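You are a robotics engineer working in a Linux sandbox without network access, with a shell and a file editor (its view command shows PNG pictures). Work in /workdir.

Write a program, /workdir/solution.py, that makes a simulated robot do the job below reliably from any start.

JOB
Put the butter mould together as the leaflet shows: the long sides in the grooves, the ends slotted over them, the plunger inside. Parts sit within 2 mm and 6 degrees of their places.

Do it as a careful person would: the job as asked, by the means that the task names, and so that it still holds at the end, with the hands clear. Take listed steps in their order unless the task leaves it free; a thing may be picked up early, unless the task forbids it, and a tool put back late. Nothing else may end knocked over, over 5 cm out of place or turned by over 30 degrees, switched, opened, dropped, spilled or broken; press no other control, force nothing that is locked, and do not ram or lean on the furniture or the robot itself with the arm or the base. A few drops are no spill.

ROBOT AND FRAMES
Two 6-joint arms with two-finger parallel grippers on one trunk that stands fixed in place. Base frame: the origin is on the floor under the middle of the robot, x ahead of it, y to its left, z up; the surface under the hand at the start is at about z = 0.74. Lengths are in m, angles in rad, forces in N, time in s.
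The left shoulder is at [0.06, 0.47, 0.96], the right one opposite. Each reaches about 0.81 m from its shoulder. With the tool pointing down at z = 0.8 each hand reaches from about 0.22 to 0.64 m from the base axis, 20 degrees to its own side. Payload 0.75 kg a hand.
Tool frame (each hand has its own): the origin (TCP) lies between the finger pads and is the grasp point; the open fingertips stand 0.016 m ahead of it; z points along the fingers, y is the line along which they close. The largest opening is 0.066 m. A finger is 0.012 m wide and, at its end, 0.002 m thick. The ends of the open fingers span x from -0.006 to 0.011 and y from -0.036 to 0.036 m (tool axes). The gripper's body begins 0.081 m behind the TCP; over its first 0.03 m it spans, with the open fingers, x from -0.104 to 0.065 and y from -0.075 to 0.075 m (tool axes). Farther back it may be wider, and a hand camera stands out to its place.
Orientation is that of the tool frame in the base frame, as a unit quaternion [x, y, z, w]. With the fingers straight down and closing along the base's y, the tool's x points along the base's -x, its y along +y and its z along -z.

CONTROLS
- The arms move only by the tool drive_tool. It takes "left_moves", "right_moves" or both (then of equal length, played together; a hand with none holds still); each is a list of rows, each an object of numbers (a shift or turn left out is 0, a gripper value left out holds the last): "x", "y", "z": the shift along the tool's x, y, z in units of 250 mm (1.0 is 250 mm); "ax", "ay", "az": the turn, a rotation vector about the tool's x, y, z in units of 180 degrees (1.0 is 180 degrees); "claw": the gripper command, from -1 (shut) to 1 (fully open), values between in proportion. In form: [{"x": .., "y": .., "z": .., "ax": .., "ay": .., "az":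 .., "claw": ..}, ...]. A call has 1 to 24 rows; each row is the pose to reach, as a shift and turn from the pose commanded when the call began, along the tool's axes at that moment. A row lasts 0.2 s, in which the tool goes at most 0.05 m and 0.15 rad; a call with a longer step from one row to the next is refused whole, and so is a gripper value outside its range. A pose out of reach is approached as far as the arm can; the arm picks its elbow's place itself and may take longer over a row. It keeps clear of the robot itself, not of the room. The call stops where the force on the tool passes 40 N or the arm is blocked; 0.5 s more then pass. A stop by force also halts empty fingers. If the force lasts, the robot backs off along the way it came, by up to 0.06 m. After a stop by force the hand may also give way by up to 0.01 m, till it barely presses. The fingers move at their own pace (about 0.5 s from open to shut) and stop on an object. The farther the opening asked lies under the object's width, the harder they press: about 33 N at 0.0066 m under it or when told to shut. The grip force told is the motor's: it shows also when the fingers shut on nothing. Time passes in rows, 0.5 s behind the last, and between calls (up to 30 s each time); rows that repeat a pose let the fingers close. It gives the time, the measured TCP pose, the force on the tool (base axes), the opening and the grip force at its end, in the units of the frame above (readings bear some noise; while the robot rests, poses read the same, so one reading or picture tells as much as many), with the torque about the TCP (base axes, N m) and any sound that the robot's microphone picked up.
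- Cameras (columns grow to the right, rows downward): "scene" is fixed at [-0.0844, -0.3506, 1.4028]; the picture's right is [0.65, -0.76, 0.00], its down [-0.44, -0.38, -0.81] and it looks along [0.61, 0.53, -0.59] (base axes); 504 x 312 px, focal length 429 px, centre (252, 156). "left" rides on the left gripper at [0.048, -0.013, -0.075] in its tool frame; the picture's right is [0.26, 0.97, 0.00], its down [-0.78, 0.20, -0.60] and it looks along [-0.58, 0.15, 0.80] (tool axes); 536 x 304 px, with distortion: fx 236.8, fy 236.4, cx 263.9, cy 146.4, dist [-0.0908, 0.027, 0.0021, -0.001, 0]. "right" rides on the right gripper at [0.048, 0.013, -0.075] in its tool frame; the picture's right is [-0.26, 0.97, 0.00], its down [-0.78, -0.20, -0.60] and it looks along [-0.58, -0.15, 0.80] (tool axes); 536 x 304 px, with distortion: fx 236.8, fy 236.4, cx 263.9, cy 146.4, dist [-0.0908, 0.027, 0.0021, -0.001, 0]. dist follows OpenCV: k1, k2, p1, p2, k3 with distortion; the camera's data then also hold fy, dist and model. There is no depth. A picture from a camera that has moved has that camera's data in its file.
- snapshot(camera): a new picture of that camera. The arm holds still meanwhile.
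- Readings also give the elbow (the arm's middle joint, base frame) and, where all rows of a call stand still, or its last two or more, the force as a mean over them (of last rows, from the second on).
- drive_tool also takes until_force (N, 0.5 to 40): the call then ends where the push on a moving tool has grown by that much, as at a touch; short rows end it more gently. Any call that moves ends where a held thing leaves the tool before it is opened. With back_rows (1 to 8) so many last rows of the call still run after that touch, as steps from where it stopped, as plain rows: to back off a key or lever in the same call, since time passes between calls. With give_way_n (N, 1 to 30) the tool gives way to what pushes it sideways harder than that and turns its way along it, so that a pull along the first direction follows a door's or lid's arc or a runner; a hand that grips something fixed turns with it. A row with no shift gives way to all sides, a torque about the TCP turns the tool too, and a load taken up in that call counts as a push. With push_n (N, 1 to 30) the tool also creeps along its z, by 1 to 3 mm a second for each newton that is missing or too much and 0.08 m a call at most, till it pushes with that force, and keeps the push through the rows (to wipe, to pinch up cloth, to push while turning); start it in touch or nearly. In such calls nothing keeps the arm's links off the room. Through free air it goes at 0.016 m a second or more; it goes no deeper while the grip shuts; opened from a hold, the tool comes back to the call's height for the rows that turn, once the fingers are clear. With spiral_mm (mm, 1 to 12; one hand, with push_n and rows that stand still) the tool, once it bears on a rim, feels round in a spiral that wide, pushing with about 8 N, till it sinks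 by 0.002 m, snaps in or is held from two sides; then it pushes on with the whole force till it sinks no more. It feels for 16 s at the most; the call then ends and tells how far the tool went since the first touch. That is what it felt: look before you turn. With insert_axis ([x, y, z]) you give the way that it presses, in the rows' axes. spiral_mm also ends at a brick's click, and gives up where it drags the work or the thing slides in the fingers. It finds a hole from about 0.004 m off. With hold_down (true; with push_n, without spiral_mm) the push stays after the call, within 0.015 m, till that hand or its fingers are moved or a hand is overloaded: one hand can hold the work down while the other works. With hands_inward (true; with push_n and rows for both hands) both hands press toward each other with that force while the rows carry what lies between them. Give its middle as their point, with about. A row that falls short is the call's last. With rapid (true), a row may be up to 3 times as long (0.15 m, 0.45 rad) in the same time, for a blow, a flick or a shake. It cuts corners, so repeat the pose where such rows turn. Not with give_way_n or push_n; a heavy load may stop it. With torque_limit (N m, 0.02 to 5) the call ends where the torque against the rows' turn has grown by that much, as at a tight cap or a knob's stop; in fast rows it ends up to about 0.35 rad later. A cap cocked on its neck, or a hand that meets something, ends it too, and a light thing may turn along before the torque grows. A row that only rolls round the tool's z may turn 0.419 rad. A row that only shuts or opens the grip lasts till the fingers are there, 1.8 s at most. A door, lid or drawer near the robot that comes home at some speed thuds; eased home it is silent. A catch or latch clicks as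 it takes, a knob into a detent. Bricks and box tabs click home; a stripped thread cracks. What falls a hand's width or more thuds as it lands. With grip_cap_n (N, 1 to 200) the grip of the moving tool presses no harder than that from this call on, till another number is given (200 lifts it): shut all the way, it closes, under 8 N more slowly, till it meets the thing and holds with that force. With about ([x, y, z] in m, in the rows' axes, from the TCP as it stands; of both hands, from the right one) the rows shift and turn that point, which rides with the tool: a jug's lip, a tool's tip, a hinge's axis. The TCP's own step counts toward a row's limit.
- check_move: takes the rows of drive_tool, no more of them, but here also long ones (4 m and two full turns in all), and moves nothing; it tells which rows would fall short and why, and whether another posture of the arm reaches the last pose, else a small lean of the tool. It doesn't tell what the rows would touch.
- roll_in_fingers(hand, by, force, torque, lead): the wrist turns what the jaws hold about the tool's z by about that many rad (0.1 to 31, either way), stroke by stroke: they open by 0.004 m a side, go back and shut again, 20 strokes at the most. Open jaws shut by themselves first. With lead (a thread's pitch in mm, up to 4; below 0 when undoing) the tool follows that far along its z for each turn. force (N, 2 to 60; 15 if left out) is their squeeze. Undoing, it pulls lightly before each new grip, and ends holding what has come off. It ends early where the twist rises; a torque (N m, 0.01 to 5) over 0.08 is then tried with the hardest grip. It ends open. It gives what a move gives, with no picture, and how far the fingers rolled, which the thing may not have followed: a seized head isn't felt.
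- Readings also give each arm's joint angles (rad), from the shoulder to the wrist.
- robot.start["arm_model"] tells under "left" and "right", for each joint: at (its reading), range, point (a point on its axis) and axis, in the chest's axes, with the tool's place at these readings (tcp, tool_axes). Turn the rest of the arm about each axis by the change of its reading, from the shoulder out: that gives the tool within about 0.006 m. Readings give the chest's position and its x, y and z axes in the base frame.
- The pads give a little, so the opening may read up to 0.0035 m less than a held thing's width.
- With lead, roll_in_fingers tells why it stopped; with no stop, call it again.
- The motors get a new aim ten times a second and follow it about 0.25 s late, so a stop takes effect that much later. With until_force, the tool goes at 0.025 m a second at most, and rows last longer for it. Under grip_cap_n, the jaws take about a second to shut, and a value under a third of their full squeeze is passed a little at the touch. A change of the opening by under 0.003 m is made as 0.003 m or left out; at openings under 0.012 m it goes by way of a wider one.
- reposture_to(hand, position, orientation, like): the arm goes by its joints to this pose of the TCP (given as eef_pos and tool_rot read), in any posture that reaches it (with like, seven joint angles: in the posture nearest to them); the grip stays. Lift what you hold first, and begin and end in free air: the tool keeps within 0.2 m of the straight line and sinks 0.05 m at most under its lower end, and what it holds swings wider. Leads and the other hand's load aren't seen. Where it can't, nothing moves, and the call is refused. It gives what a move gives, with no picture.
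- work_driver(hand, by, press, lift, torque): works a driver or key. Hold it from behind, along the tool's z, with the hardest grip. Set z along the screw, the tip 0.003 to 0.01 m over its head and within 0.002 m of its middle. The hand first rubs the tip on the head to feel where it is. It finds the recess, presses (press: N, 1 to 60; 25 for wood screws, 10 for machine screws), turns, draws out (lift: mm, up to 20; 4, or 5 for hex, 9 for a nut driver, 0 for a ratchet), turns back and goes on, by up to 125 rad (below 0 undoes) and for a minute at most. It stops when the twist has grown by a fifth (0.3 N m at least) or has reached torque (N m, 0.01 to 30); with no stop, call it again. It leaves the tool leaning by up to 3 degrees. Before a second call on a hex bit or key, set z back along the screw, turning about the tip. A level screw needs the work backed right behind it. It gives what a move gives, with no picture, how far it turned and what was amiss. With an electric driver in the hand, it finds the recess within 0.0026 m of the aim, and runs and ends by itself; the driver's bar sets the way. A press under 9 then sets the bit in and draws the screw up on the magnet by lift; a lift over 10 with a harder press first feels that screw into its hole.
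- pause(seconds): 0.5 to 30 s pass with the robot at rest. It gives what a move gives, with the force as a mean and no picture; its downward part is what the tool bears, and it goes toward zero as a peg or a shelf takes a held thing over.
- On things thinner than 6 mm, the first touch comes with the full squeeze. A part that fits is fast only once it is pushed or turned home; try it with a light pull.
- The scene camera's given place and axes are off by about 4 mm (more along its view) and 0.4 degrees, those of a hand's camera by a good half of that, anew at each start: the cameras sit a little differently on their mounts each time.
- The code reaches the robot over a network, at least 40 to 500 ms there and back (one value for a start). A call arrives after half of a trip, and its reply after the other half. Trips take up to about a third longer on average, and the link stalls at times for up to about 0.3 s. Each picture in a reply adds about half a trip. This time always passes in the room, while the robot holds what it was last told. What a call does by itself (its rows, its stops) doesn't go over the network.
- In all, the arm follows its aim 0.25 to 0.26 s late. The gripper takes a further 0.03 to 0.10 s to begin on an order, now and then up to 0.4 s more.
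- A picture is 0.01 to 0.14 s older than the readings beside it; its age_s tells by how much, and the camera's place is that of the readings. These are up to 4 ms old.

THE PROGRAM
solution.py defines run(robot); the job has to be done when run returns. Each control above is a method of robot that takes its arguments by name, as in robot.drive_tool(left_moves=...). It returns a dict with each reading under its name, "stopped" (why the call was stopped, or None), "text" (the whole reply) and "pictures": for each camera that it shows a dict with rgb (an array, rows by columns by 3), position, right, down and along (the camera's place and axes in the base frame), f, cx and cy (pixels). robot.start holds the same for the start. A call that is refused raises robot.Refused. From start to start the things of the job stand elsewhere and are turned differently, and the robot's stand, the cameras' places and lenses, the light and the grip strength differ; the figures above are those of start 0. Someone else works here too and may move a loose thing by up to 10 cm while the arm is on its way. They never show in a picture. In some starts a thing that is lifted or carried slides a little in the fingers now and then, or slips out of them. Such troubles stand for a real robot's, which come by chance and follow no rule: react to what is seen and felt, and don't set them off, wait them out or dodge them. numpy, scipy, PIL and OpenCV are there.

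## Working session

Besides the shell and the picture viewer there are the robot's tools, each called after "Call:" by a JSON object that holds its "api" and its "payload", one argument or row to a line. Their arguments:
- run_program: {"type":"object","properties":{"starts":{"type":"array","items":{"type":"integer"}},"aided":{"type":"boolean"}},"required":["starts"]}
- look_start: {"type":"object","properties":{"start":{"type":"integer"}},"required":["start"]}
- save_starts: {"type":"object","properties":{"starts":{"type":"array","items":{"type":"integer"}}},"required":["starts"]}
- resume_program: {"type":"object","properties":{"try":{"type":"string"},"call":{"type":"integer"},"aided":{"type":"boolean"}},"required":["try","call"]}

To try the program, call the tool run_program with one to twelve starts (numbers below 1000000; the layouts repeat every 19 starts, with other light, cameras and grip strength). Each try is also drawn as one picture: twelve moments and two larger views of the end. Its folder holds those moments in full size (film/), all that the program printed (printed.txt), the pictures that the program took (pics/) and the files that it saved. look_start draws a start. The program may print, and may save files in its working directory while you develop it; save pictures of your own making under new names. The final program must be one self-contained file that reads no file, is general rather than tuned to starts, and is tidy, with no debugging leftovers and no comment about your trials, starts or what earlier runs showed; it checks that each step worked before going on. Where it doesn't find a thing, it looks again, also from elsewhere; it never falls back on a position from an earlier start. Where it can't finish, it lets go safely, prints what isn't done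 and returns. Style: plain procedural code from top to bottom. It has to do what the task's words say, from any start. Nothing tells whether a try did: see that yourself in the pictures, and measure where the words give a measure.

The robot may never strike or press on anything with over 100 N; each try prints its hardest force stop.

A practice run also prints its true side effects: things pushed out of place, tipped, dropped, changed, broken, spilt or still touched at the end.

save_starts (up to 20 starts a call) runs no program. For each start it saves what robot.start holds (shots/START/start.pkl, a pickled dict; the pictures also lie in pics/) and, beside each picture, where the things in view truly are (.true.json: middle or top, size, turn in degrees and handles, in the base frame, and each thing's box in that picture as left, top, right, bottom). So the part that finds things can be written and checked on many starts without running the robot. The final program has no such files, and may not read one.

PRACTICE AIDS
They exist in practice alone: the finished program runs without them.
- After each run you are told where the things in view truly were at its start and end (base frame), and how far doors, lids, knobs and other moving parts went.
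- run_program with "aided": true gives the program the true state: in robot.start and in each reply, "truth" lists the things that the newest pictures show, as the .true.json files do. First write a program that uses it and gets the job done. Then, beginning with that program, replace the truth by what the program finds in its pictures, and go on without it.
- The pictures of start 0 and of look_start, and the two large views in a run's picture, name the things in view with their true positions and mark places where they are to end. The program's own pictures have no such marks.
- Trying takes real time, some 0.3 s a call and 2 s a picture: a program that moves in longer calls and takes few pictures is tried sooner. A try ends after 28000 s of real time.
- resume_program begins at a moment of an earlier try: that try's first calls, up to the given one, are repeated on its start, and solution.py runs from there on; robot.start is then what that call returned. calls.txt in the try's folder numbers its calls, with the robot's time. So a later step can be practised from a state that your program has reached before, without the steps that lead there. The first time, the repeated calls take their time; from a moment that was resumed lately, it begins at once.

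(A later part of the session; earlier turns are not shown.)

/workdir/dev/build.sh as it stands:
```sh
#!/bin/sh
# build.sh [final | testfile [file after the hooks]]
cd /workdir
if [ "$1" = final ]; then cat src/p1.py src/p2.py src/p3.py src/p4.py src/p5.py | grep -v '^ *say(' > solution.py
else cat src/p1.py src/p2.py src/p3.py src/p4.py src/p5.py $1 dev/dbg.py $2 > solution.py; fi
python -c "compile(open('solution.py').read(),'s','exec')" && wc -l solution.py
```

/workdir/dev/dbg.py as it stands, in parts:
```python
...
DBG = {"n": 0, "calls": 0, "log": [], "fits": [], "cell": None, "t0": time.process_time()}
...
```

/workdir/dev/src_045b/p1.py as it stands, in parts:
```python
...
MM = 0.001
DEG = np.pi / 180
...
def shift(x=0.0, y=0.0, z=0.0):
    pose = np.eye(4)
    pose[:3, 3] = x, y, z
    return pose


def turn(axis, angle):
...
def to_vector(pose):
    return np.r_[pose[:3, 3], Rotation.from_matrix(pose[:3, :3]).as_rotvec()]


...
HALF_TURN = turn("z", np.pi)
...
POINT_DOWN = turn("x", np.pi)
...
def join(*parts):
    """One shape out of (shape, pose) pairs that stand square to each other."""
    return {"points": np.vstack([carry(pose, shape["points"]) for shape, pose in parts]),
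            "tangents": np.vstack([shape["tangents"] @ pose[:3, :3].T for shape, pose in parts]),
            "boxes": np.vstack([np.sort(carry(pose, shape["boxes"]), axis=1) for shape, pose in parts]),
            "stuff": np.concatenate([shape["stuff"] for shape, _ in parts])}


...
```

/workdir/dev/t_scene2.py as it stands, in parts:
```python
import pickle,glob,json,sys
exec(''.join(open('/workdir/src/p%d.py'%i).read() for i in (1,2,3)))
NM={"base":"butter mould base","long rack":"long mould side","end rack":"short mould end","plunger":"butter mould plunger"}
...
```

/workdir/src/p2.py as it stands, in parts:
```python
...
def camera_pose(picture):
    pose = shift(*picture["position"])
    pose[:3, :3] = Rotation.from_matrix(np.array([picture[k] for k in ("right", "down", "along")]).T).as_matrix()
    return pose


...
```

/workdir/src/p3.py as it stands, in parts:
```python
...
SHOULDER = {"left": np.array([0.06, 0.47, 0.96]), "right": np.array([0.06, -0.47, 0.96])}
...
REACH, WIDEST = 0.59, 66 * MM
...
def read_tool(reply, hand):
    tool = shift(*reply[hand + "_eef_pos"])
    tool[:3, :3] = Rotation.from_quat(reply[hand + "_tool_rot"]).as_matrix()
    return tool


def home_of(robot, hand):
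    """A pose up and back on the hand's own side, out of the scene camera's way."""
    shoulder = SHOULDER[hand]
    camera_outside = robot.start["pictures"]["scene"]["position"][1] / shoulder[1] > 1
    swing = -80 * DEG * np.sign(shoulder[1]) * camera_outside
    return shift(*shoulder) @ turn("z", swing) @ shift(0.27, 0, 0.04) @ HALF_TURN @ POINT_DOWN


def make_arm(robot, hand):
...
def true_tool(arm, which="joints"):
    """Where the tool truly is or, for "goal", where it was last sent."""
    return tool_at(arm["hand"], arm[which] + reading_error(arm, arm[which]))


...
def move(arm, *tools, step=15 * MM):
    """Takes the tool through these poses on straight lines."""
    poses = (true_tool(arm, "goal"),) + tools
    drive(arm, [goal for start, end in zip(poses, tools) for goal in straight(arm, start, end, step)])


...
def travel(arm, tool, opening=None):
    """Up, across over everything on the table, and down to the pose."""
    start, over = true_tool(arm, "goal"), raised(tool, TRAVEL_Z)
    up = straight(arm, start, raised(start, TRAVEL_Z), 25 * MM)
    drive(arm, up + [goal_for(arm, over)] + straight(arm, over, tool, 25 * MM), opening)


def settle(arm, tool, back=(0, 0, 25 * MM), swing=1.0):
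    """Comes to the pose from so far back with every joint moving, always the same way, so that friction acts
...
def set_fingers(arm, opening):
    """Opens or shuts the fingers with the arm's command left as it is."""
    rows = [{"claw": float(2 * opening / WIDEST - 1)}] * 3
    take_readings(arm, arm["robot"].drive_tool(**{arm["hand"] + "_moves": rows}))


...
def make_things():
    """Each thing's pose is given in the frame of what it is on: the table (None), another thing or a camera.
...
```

Call:
{"api": "resume_program", "payload": {
  "try": "049_start304",
  "call": 18,
  "aided": true
}}

```text
start 304: the program ran to its end; ended at 73 s after 20 calls; force stops 0; side effects: bm side1 is still touched; picture: runs/050_start304/film.png
truly, at the start (base frame, m): butter mould base middle [0.474, 0.153, 0.751], turned -119.0 degrees; long mould side middle [0.455, 0.6, 0.778], turned -18.0 degrees; short mould end middle [0.51, -0.124, 0.774], turned 18.0 degrees; long mould side middle [0.438, 0.547, 0.778], turned -18.0 degrees; short mould end middle [0.528, -0.177, 0.774], turned 18.0 degrees; butter mould plunger middle [0.509, 0.345, 0.783], turned 11.0 degrees; draining block middle [0.519, -0.151, 0.75], turned -72.0 degrees
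truly, at the end (base frame, m): butter mould base middle [0.474, 0.153, 0.751], turned -119.0 degrees; long mould side middle [0.455, 0.6, 0.778], turned -18.0 degrees; short mould end middle [0.51, -0.124, 0.774], turned 18.0 degrees; long mould side middle [0.449, 0.168, 0.799], turned -119.0 degrees; short mould end middle [0.528, -0.177, 0.774], turned 18.0 degrees; butter mould plunger middle [0.509, 0.345, 0.783], turned 11.0 degrees; leaflet middle [0.748, 0.189, 0.873], turned -88.0 degrees; knurled brass nut middle [0.46, -0.55, 0.746], turned -90.0 degrees; new flame crown middle [0.5, -0.43, 0.747], turned -90.0 degrees; burnt flame crown middle [0.46, -0.64, 0.747], turned -90.0 degrees; draining block middle [0.519, -0.151, 0.75], turned -72.0 degrees; pan support middle [0.6, -0.56, 0.759], turned -90.0 degrees; draining block middle [0.447, 0.573, 0.75], turned -108.0 degrees; enamel burner cap middle [0.64, -0.42, 0.744], turned -90.0 degrees
-6.09  1.99  2.56  2.44] miss [ 1.1   0.75 -6.57  2.04  3.27 -2.28] derr [ 0.02  0.35 -0.26 -0.41 -0.48 -0.25  0.26  0.66 -0.22  0.22 -1.48  0.63]
    [0.4574, 0.189, 0.8119] [0.867, 0.498, 0.002, -0.025] None None [47.7 -12.0 -75.5 | -31.09 -23.95 72.50]
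2 before [-1.35  0.56 13.77  0.06  0.34 -0.2 ] after [-2.16  1.57 13.81  0.21  0.4  -0.35] 
   dj [ 1.11  1.87 -3.21  2.05 -0.19  2.22] miss [ 0.1   0.36  2.71 -6.93 -2.51 -0.08] derr [-0.03  0.04 -0.   -0.23 -0.16 -0.24 -0.02 -0.33  0.07 -0.4  -0.04  0.36]
    [0.4601, 0.1894, 0.8145] [0.867, 0.498, 0.006, -0.026] None None [47.8 -12.4 -75.5 | -31.16 -23.90 72.50]
3 before [-0.46 -1.17 11.19  0.16  0.01  0.22] after [-1.09 -0.09 10.93  0.18  0.03  0.04] 
   dj [ 0.86  3.6  -6.39  0.64  3.2   3.14] miss [ -0.45   2.76 -12.17  -0.51  12.43   3.61] derr [ 0.03  0.07  0.   -0.21 -0.16 -0.1   0.27  0.14  0.16 -0.11 -0.28  0.57]
    [0.4582, 0.1897, 0.8116] [0.865, 0.501, 0.004, -0.024] None None [47.5 -12.0 -75.5 | -31.10 -24.03 72.48]
4 before [-0.27  0.25 13.11  0.09  0.04 -0.08] after [-0.75  1.38 13.36  0.17  0.04 -0.16] 
   dj [ 1.21  2.58 -5.09  0.81  1.23  2.18] miss [-0.16  0.5  -0.47 -1.02  1.35 -1.05] derr [-0.07  0.04 -0.11 -0.13  0.03 -0.26 -0.1  -0.51  0.23 -0.56  0.39  0.12]
    [0.4594, 0.1886, 0.8137] [0.866, 0.499, 0.004, -0.025] None None [47.7 -12.1 -75.6 | -31.19 -23.95 72.44]
5 before [-0.31 -0.59 12.79 -0.21  0.17 -0.25] after [-1.05  0.65 12.85 -0.09  0.18 -0.34] 
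   dj [ 1.24  1.98 -4.02  0.87  0.86  2.09] miss [ 0.75 -1.55  2.36 -2.99 -4.79 -2.15] derr [ 0.1  -0.03  0.1  -0.14 -0.09  0.2   0.24  0.15 -0.24 -0.42 -0.52  0.52]
    [0.4591, 0.1889, 0.8133] [0.867, 0.498, 0.004, -0.028] None None [47.7 -12.3 -75.6 | -31.18 -23.95 72.44]
6 before [-0.04 -0.75 13.11 -0.05 -0.07  0.27] after [-0.66  0.39 12.78 -0.02 -0.01  0.07] 
   dj [ 0.64  3.76 -6.33  1.82  2.3   2.72] miss [-0.55  2.16 -3.77  1.54  0.99  3.3 ] derr [ 0.03  0.01  0.04 -0.13 -0.06  0.02  0.17  0.04  0.29 -0.34 -0.08  0.52]
    [0.4585, 0.189, 0.8135] [0.865, 0.502, 0.003, -0.026] None None [47.5 -11.9 -75.4 | -31.10 -23.96 72.53]
7 before [ 0.28  1.05 13.52 -0.1   0.06 -0.13] after [-0.66  2.22 13.4  -0.08  0.14 -0.23] 
   dj [ 1.24  3.66 -6.37  1.82  2.89  2.27] miss [ 0.67 -3.86  9.4  -0.9  -7.17 -1.13] derr [-0.01  0.02 -0.04 -0.03 -0.03 -0.04  0.08 -0.15  0.08 -0.    0.08 -0.12]
    [0.4601, 0.1876, 0.8141] [0.866, 0.499, 0.004, -0.027] None None [47.8 -12.0 -75.5 | -31.08 -23.95 72.46]
done True
cpu 1 s, pictures 10
```

```bash
cd /workdir; head -8 runs/050_start304/printed.txt; cat runs/050_start304/calls.txt | head -30 | tr '\n' ';'; python - <<'E'
import pickle,glob
exec(''.join(open('/workdir/src/p%d.py'%i).read() for i in (1,2,3)))
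for f in sorted(glob.glob('/workdir/shots/5*/start.pkl'))[:12]:
    s=pickle.load(open(f,'rb')); v=to_vector(inv(read_tool(s,'left'))@camera_pose(s['pictures']['left'])); print(f[-13:-10],np.round(v/np.repeat([MM,DEG],3),2),s['pictures']['left'].get('age_s'))
print([k for k in s['pictures']['left']], s['pictures']['left']['position'], s['pictures']['left']['right'])
E
```

```text
mount [47.1 -13.3 -75.5 | -31.16 -24.00 72.34]
0 before [-0.64  0.1  12.43 -0.17 -0.03 -0.08] after [-2.25  2.12 12.08  0.31  0.12 -0.24] 
   dj [ 1.07  4.29 -7.04  1.36  3.27  2.1 ] miss [-1.74 -3.22  3.88  1.   -3.5  -3.57] derr [ 0.36  0.8  -0.58 -1.12 -2.64  0.52  0.85  0.15 -0.53  2.16 -2.89  0.92]
    [0.4605, 0.1898, 0.8126] [0.867, 0.498, 0.005, -0.022] None None [47.7 -11.9 -75.3 | -31.08 -23.98 72.44]
1 before [ 0.79 -1.78 11.69 -0.16 -0.09 -0.13] after [-0.21 -0.44 11.25 -0.03  0.   -0.31] 
   dj [ 1.    3.38 -6.09  1.99  2.56  2.44] miss [ 1.1   0.75 -6.57  2.04  3.27 -2.28] derr [ 0.02  0.35 -0.26 -0.41 -0.48 -0.25  0.26  0.66 -0.22  0.22 -1.48  0.63]
    [0.4574, 0.189, 0.8119] [0.867, 0.498, 0.002, -0.025] None None [47.7 -12.0 -75.5 | -31.09 -23.95 72.50]
2 before [-1.35  0.56 13.77  0.06  0.34 -0.2 ] after [-2.16  1.57 13.81  0.21  0.4  -0.35] 
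1 4.7 s drive_tool;2 5.5 s reposture_to;3 8.9 s drive_tool;4 9.8 s reposture_to;5 9.9 s snapshot;6 16.8 s drive_tool;7 16.9 s snapshot;8 20.7 s drive_tool;9 20.8 s snapshot;10 23.8 s drive_tool;11 23.8 s snapshot;12 27.3 s drive_tool;13 27.4 s snapshot;14 31.2 s drive_tool;15 31.2 s snapshot;16 32.9 s drive_tool;17 34.5 s drive_tool;18 34.5 s snapshot;19 40.0 s drive_tool;20 40.1 s snapshot;21 43.5 s drive_tool;22 43.5 s snapshot;23 47.1 s drive_tool;24 47.2 s snapshot;25 50.8 s drive_tool;26 50.9 s snapshot;27 54.4 s drive_tool;28 54.5 s snapshot;29 58.1 s drive_tool;30 58.2 s snapshot;s/5 [ 46.95 -12.73 -75.58 -31.11 -23.89  72.43] 0.045
500 [ 47.43 -13.19 -75.21 -31.12 -23.88  72.44] 0.11
501 [ 47.66 -13.12 -75.68 -31.2  -23.98  72.39] 0.039
502 [ 47.86 -13.08 -75.65 -31.17 -23.82  72.35] 0.031
503 [ 49.39 -13.   -74.24 -31.08 -24.12  72.5 ] 0.018
504 [ 48.03 -12.73 -75.86 -31.2  -23.92  72.38] 0.026
505 [ 47.34 -12.14 -75.38 -31.23 -23.86  72.46] 0.044
506 [ 48.34 -13.28 -75.76 -31.14 -24.02  72.5 ] 0.028
507 [ 49.22 -12.5  -74.53 -31.13 -24.04  72.36] 0.103
508 [ 46.93 -12.89 -75.97 -31.19 -23.89  72.5 ] 0.041
509 [ 47.07 -12.08 -75.43 -31.24 -23.93  72.53] 0.037
510 [ 48.32 -12.12 -75.96 -31.08 -24.06  72.43] 0.103
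['position', 'right', 'down', 'along', 'f', 'cx', 'cy', 'fy', 'dist', 'model', 'age_s', 'rgb'] [0.2832 0.1126 1.1257] [-0.2516  0.9676  0.0192]
```

```bash
cd /workdir; cat > dev/r4.py <<'E'


def _run(robot):
    cell = {"robot": robot, "things": make_things(), "arms": {hand: make_arm(robot, hand) for hand in SHOULDER}}
    arm=cell["arms"]["left"]; U=np.repeat([MM,DEG],3)
    def snap(): return camera_pose(robot.snapshot(camera="left")["pictures"]["left"]) @ inv(arm["mount"])
    def d(a,b): return to_vector(inv(a)@b)/U
    def rep(): return read_tool(DBG["reply"],"left")
    t0=read_tool(robot.start,"left"); print("start, new snap", d(t0,snap()))
    set_fingers(arm,WIDEST); r=rep(); print("null call: reading moved",d(t0,r),"snap-reply",d(r,snap()))
    for x,y,yaw in ((.45,.19,.6),(.45,.19,-.4),(.36,.05,0),(.45,.45,.3)):
        tool=shift(x,y,.90)@turn("z",yaw)@HALF_TURN@POINT_DOWN
        travel(arm,tool); r=rep(); s=snap(); s2=snap(); print("travel",d(r,s)[[0,1,2,5]],"creep",d(s,s2)[:3])
        for i in range(2):
            settle(arm,tool); r=rep(); s=snap(); s2=snap(); print("settle",d(r,s)[[0,1,2,5]],"creep",d(s,s2)[:3])
        move(arm,shift(z=-.004)@true_tool(arm,"goal"),step=.0025); r=rep(); s=snap(); s2=snap(); print("  move",d(r,s)[[0,1,2,5]],"creep",d(s,s2)[:3])
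E
dev/build.sh "" dev/r4.py
```

```text
2089 solution.py
```

Call:
{"api": "run_program", "payload": {
  "starts": [304,300,306,307],
  "aided": true
}}

```text
start 304: the program ran to its end; ended at 51 s after 51 calls; force stops 0; side effects: none; picture: runs/051_start304/film.png
truly, at the start (base frame, m): butter mould base middle [0.474, 0.153, 0.751], turned -119.0 degrees; long mould side middle [0.455, 0.6, 0.778], turned -18.0 degrees; short mould end middle [0.51, -0.124, 0.774], turned 18.0 degrees; long mould side middle [0.438, 0.547, 0.778], turned -18.0 degrees; short mould end middle [0.528, -0.177, 0.774], turned 18.0 degrees; butter mould plunger middle [0.509, 0.345, 0.783], turned 11.0 degrees; draining block middle [0.519, -0.151, 0.75], turned -72.0 degrees
truly, at the end (base frame, m): butter mould base middle [0.474, 0.153, 0.751], turned -119.0 degrees; long mould side middle [0.455, 0.6, 0.778], turned -18.0 degrees; short mould end middle [0.51, -0.124, 0.774], turned 18.0 degrees; long mould side middle [0.438, 0.547, 0.778], turned -18.0 degrees; short mould end middle [0.528, -0.177, 0.774], turned 18.0 degrees; butter mould plunger middle [0.509, 0.345, 0.783], turned 11.0 degrees; draining block middle [0.446, 0.573, 0.75], turned -108.0 degrees; leaflet middle [0.748, 0.189, 0.873], turned -88.0 degrees; draining block middle [0.519, -0.151, 0.75], turned -72.0 degrees
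start, new snap [-0.17 -0.32  0.07  0.09 -0.05 -0.  ]
null call: reading moved [-0.2  -0.3   0.19  0.11 -0.11 -0.  ] snap-reply [ 0.04 -0.01 -0.12 -0.03  0.07  0.  ]
travel [0.22 0.11 0.09 0.11] creep [-0.01 -0.    0.1 ]
settle [ 0.57  0.07  0.13 -0.  ] creep [ 0.    0.01 -0.  ]
settle [ 0.29  0.17  0.22 -0.01] creep [0.01 0.01 0.  ]
  move [0.32 0.32 0.02 0.07] creep [ 0.08  0.06 -0.  ]
travel [ 0.16  0.46  0.43 -0.01] creep [-0.  -0.   0.1]
settle [0.13 0.52 0.05 0.1 ] creep [ 0.1  -0.04  0.  ]
settle [0.55 0.57 0.1  0.05] creep [0.01 0.   0.1 ]
  move [0.19 0.59 0.07 0.06] creep [0. 0. 0.]
travel [0.42 0.57 1.25 0.02] creep [0.05 0.07 0.32]
settle [ 0.4   0.19 -0.07  0.14] creep [0.   0.01 0.  ]
settle [0.25 0.2  0.01 0.1 ] creep [0.   0.01 0.  ]
  move [0.19 0.18 0.35 0.08] creep [0.  0.  0.3]
travel [0.25 0.25 0.3  0.11] creep [-0.11 -0.03  0.09]
settle [0.29 0.43 0.21 0.12] creep [0.01 0.   0.  ]
settle [ 0.35 -0.31  0.08  0.14] creep [0.01 0.   0.  ]
  move [-0.    0.33 -0.01  0.13] creep [ 0. -0.  0.]
cpu 1 s, pictures 34

start 300: the program ran to its end; ended at 49 s after 51 calls; force stops 0; side effects: none; picture: runs/051_start300/film.png
truly, at the start (base frame, m): butter mould base middle [0.423, 0.073, 0.751], turned -113.0 degrees; long mould side middle [0.706, 0.482, 0.778], turned -38.0 degrees; short mould end middle [0.654, -0.253, 0.774], turned -27.0 degrees; long mould side middle [0.671, 0.438, 0.778], turned -38.0 degrees; short mould end middle [0.629, -0.303, 0.774], turned -27.0 degrees; butter mould plunger middle [0.58, 0.298, 0.783], turned 8.0 degrees; draining block middle [0.641, -0.278, 0.75], turned -117.0 degrees
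truly, at the end (base frame, m): butter mould base middle [0.423, 0.073, 0.751], turned -113.0 degrees; long mould side middle [0.706, 0.482, 0.778], turned -38.0 degrees; short mould end middle [0.654, -0.253, 0.774], turned -27.0 degrees; long mould side middle [0.671, 0.438, 0.778], turned -38.0 degrees; short mould end middle [0.629, -0.303, 0.774], turned -27.0 degrees; butter mould plunger middle [0.58, 0.298, 0.783], turned 8.0 degrees; draining block middle [0.688, 0.46, 0.75], turned -128.0 degrees; draining block middle [0.641, -0.278, 0.75], turned -117.0 degrees
start, new snap [ 0.01 -0.01 -0.09  0.01  0.01 -0.  ]
null call: reading moved [ 0.  -0.  -0.1 -0.   0.  -0. ] snap-reply [ 0.    0.09  0.    0.01  0.   -0.  ]
travel [ 0.19 -0.21 -0.02 -0.1 ] creep [-0.   -0.06  0.1 ]
settle [ 0.04 -0.03  0.02  0.06] creep [0.09 0.06 0.1 ]
settle [-0.1  -0.36  0.22 -0.13] creep [-0.02 -0.13  0.2 ]
  move [-0.05 -0.11  0.13  0.01] creep [0. 0. 0.]
travel [-0.23  0.39  0.02 -0.06] creep [0.  0.  0.1]
settle [-0.27  0.1  -0.14  0.06] creep [ 0. -0.  0.]
settle [-0.15  0.05 -0.14 -0.11] creep [0.  0.  0.1]
  move [ 0.31  0.44 -0.22 -0.02] creep [ 0.  -0.   0.1]
travel [-0.31  0.25  0.27 -0.09] creep [ 0.1 -0.   0.1]
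settle [-0.11  0.1   0.06 -0.07] creep [-0.  0. -0.]
settle [ 0.    0.25 -0.26 -0.03] creep [0. 0. 0.]
  move [-0.13  0.38 -0.07 -0.01] creep [ 0.01 -0.08  0.3 ]
travel [-0.09 -0.25  0.37  0.01] creep [-0.1  -0.03  0.39]
settle [ 0.07 -0.3  -0.03  0.06] creep [0. 0. 0.]
settle [-0.1   0.16  0.01 -0.01] creep [ 0. -0. -0.]
  move [ 0.07 -0.2   0.08  0.07] creep [0.  0.  0.1]
cpu 1 s, pictures 34

start 306: the program ran to its end; ended at 55 s after 51 calls; force stops 0; side effects: none; picture: runs/051_start306/film.png
truly, at the start (base frame, m): butter mould base middle [0.522, 0.15, 0.751], turned 148.0 degrees; long mould side middle [0.453, 0.587, 0.778], turned -23.0 degrees; short mould end middle [0.446, -0.133, 0.774], turned 9.0 degrees; long mould side middle [0.431, 0.536, 0.778], turned -23.0 degrees; short mould end middle [0.454, -0.189, 0.774], turned 9.0 degrees; butter mould plunger middle [0.568, 0.37, 0.783], turned -179.0 degrees; draining block middle [0.45, -0.161, 0.75], turned -81.0 degrees; new flame crown middle [0.5, -0.43, 0.747], turned -90.0 degrees; enamel burner cap middle [0.64, -0.42, 0.744], turned -90.0 degrees
truly, at the end (base frame, m): butter mould base middle [0.522, 0.15, 0.751], turned 148.0 degrees; long mould side middle [0.453, 0.587, 0.778], turned -23.0 degrees; short mould end middle [0.446, -0.133, 0.774], turned 9.0 degrees; long mould side middle [0.431, 0.536, 0.778], turned -23.0 degrees; short mould end middle [0.454, -0.189, 0.774], turned 9.0 degrees; butter mould plunger middle [0.568, 0.37, 0.783], turned -179.0 degrees; draining block middle [0.442, 0.561, 0.75], turned -113.0 degrees; draining block middle [0.45, -0.161, 0.75], turned -81.0 degrees; new flame crown middle [0.5, -0.43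, 0.747], turned -90.0 degrees; enamel burner cap middle [0.64, -0.42, 0.744], turned -90.0 degrees
start, new snap [-0.37 -0.44  0.26  0.16 -0.2   0.03]
null call: reading moved [-0.51 -0.51  0.48  0.23 -0.23  0.  ] snap-reply [ 0.24  0.07 -0.22 -0.08  0.04  0.03]
travel [-0.31  0.01  0.25 -0.06] creep [-0.05  0.1   0.1 ]
settle [-0.15 -0.22  0.11  0.06] creep [0.09 0.07 0.1 ]
settle [-0.3  -0.11  0.19  0.01] creep [0.01 0.01 0.1 ]
  move [ 0.16 -0.2   0.01  0.02] creep [0.09 0.07 0.1 ]
travel [ 0.56 -0.22 -0.22 -0.03] creep [ 0.01 -0.    0.1 ]
settle [ 0.27 -0.17 -0.34 -0.02] creep [ 0.01 -0.    0.  ]
settle [ 0.32 -0.05 -0.01 -0.06] creep [ 0.1  -0.04  0.11]
  move [ 0.21 -0.24 -0.13 -0.06] creep [ 0.01 -0.    0.11]
travel [0.16 0.24 0.79 0.03] creep [0.58 0.49 1.9 ]
settle [ 0.19 -0.27 -0.02  0.01] creep [0.01 0.01 0.  ]
settle [ 0.31 -0.21  0.07 -0.03] creep [0.01 0.   0.  ]
  move [ 0.44 -0.08  0.11 -0.02] creep [0.   0.01 0.  ]
travel [ 0.06 -0.15  0.3  -0.01] creep [-0.  -0.   0.1]
settle [-0.07 -0.17 -0.19 -0.  ] creep [0.1  0.03 0.01]
settle [ 0.12 -0.2  -0.26 -0.05] creep [0.01 0.   0.01]
  move [ 0.06  0.13  0.25 -0.08] creep [ 0.03 -0.09  0.3 ]
cpu 1 s, pictures 34

start 307: the program ran to its end; ended at 49 s after 51 calls; force stops 0; side effects: none; picture: runs/051_start307/film.png
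truly, at the start (base frame, m): butter mould base middle [0.459, 0.114, 0.751], turned 48.0 degrees; long mould side middle [0.496, 0.619, 0.778], turned 18.0 degrees; short mould end middle [0.655, -0.172, 0.774], turned -39.0 degrees; long mould side middle [0.514, 0.566, 0.778], turned 18.0 degrees; short mould end middle [0.62, -0.216, 0.774], turned -39.0 degrees; butter mould plunger middle [0.595, 0.422, 0.783], turned -9.0 degrees; new flame crown middle [0.5, -0.43, 0.747], turned -90.0 degrees; draining block middle [0.638, -0.194, 0.75], turned -129.0 degrees; enamel burner cap middle [0.64, -0.42, 0.744], turned -90.0 degrees; knurled brass nut middle [0.46, -0.55, 0.746], turned -90.0 degrees
truly, at the end (base frame, m): butter mould base middle [0.459, 0.114, 0.751], turned 48.0 degrees; long mould side middle [0.496, 0.619, 0.778], turned 18.0 degrees; short mould end middle [0.655, -0.172, 0.774], turned -39.0 degrees; long mould side middle [0.514, 0.566, 0.778], turned 18.0 degrees; short mould end middle [0.62, -0.216, 0.774], turned -39.0 degrees; butter mould plunger middle [0.595, 0.422, 0.783], turned -9.0 degrees; draining block middle [0.505, 0.592, 0.75], turned -72.0 degrees; new flame crown middle [0.5, -0.43, 0.747], turned -90.0 degrees; draining block middle [0.638, -0.194, 0.75], turned -129.0 degrees; enamel burner cap middle [0.64, -0.42, 0.744], turned -90.0 degrees; knurled brass nut middle [0.46, -0.55, 0.746], turned -90.0 degrees
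start, new snap [-0.63 -0.27  0.17  0.12 -0.17  0.  ]
null call: reading moved [-0.51 -0.6   0.28  0.23 -0.23 -0.  ] snap-reply [-0.12  0.35 -0.1  -0.12  0.06  0.  ]
travel [0.14 0.34 0.37 0.01] creep [-0.03 -0.16  0.2 ]
settle [-0.13  0.23 -0.01  0.03] creep [0.   0.01 0.1 ]
settle [-0.12  0.06 -0.26 -0.06] creep [0.09 0.07 0.1 ]
  move [-0.05  0.46  0.03 -0.04] creep [0.  0.  0.1]
travel [ 0.31 -0.1   0.1   0.03] creep [-0.02 -0.   -0.01]
settle [ 0.4  -0.29  0.04 -0.04] creep [0.01 0.   0.  ]
settle [ 0.15  0.11  0.05 -0.01] creep [ 0.01 -0.    0.11]
  move [ 0.22 -0.18 -0.1  -0.01] creep [ 0.01 -0.    0.  ]
travel [-0.03  0.16  0.29 -0.05] creep [-0.12 -0.02  0.29]
settle [ 0.19 -0.03 -0.08 -0.05] creep [0.01 0.1  0.11]
settle [-0.01  0.1  -0.13 -0.06] creep [0.01 0.   0.1 ]
  move [0.34 0.19 0.43 0.03] creep [0. 0. 0.]
travel [0.21 0.12 0.61 0.01] creep [0.1  0.01 0.31]
settle [ 0.12  0.49 -0.24 -0.08] creep [-0.   0.   0.1]
settle [-0.04  0.41  0.27  0.05] creep [0. 0. 0.]
  move [ 0.14  0.26 -0.12  0.04] creep [0. 0. 0.]
cpu 1 s, pictures 34
```

```bash
cd /workdir && ls && wc -l src/*.py && cat dev/build.sh
```

```text
dev
pics
runs
shots
solution.py
src
start0
  217 src/p1.py
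  336 src/p2.py
  561 src/p3.py
  385 src/p4.py
  444 src/p5.py
 1943 total
#!/bin/sh
# build.sh [final | testfile [file after the hooks]]
cd /workdir
if [ "$1" = final ]; then cat src/p1.py src/p2.py src/p3.py src/p4.py src/p5.py | grep -v '^ *say(' > solution.py
else cat src/p1.py src/p2.py src/p3.py src/p4.py src/p5.py $1 dev/dbg.py $2 > solution.py; fi
python -c "compile(open('solution.py').read(),'s','exec')" && wc -l solution.py
```

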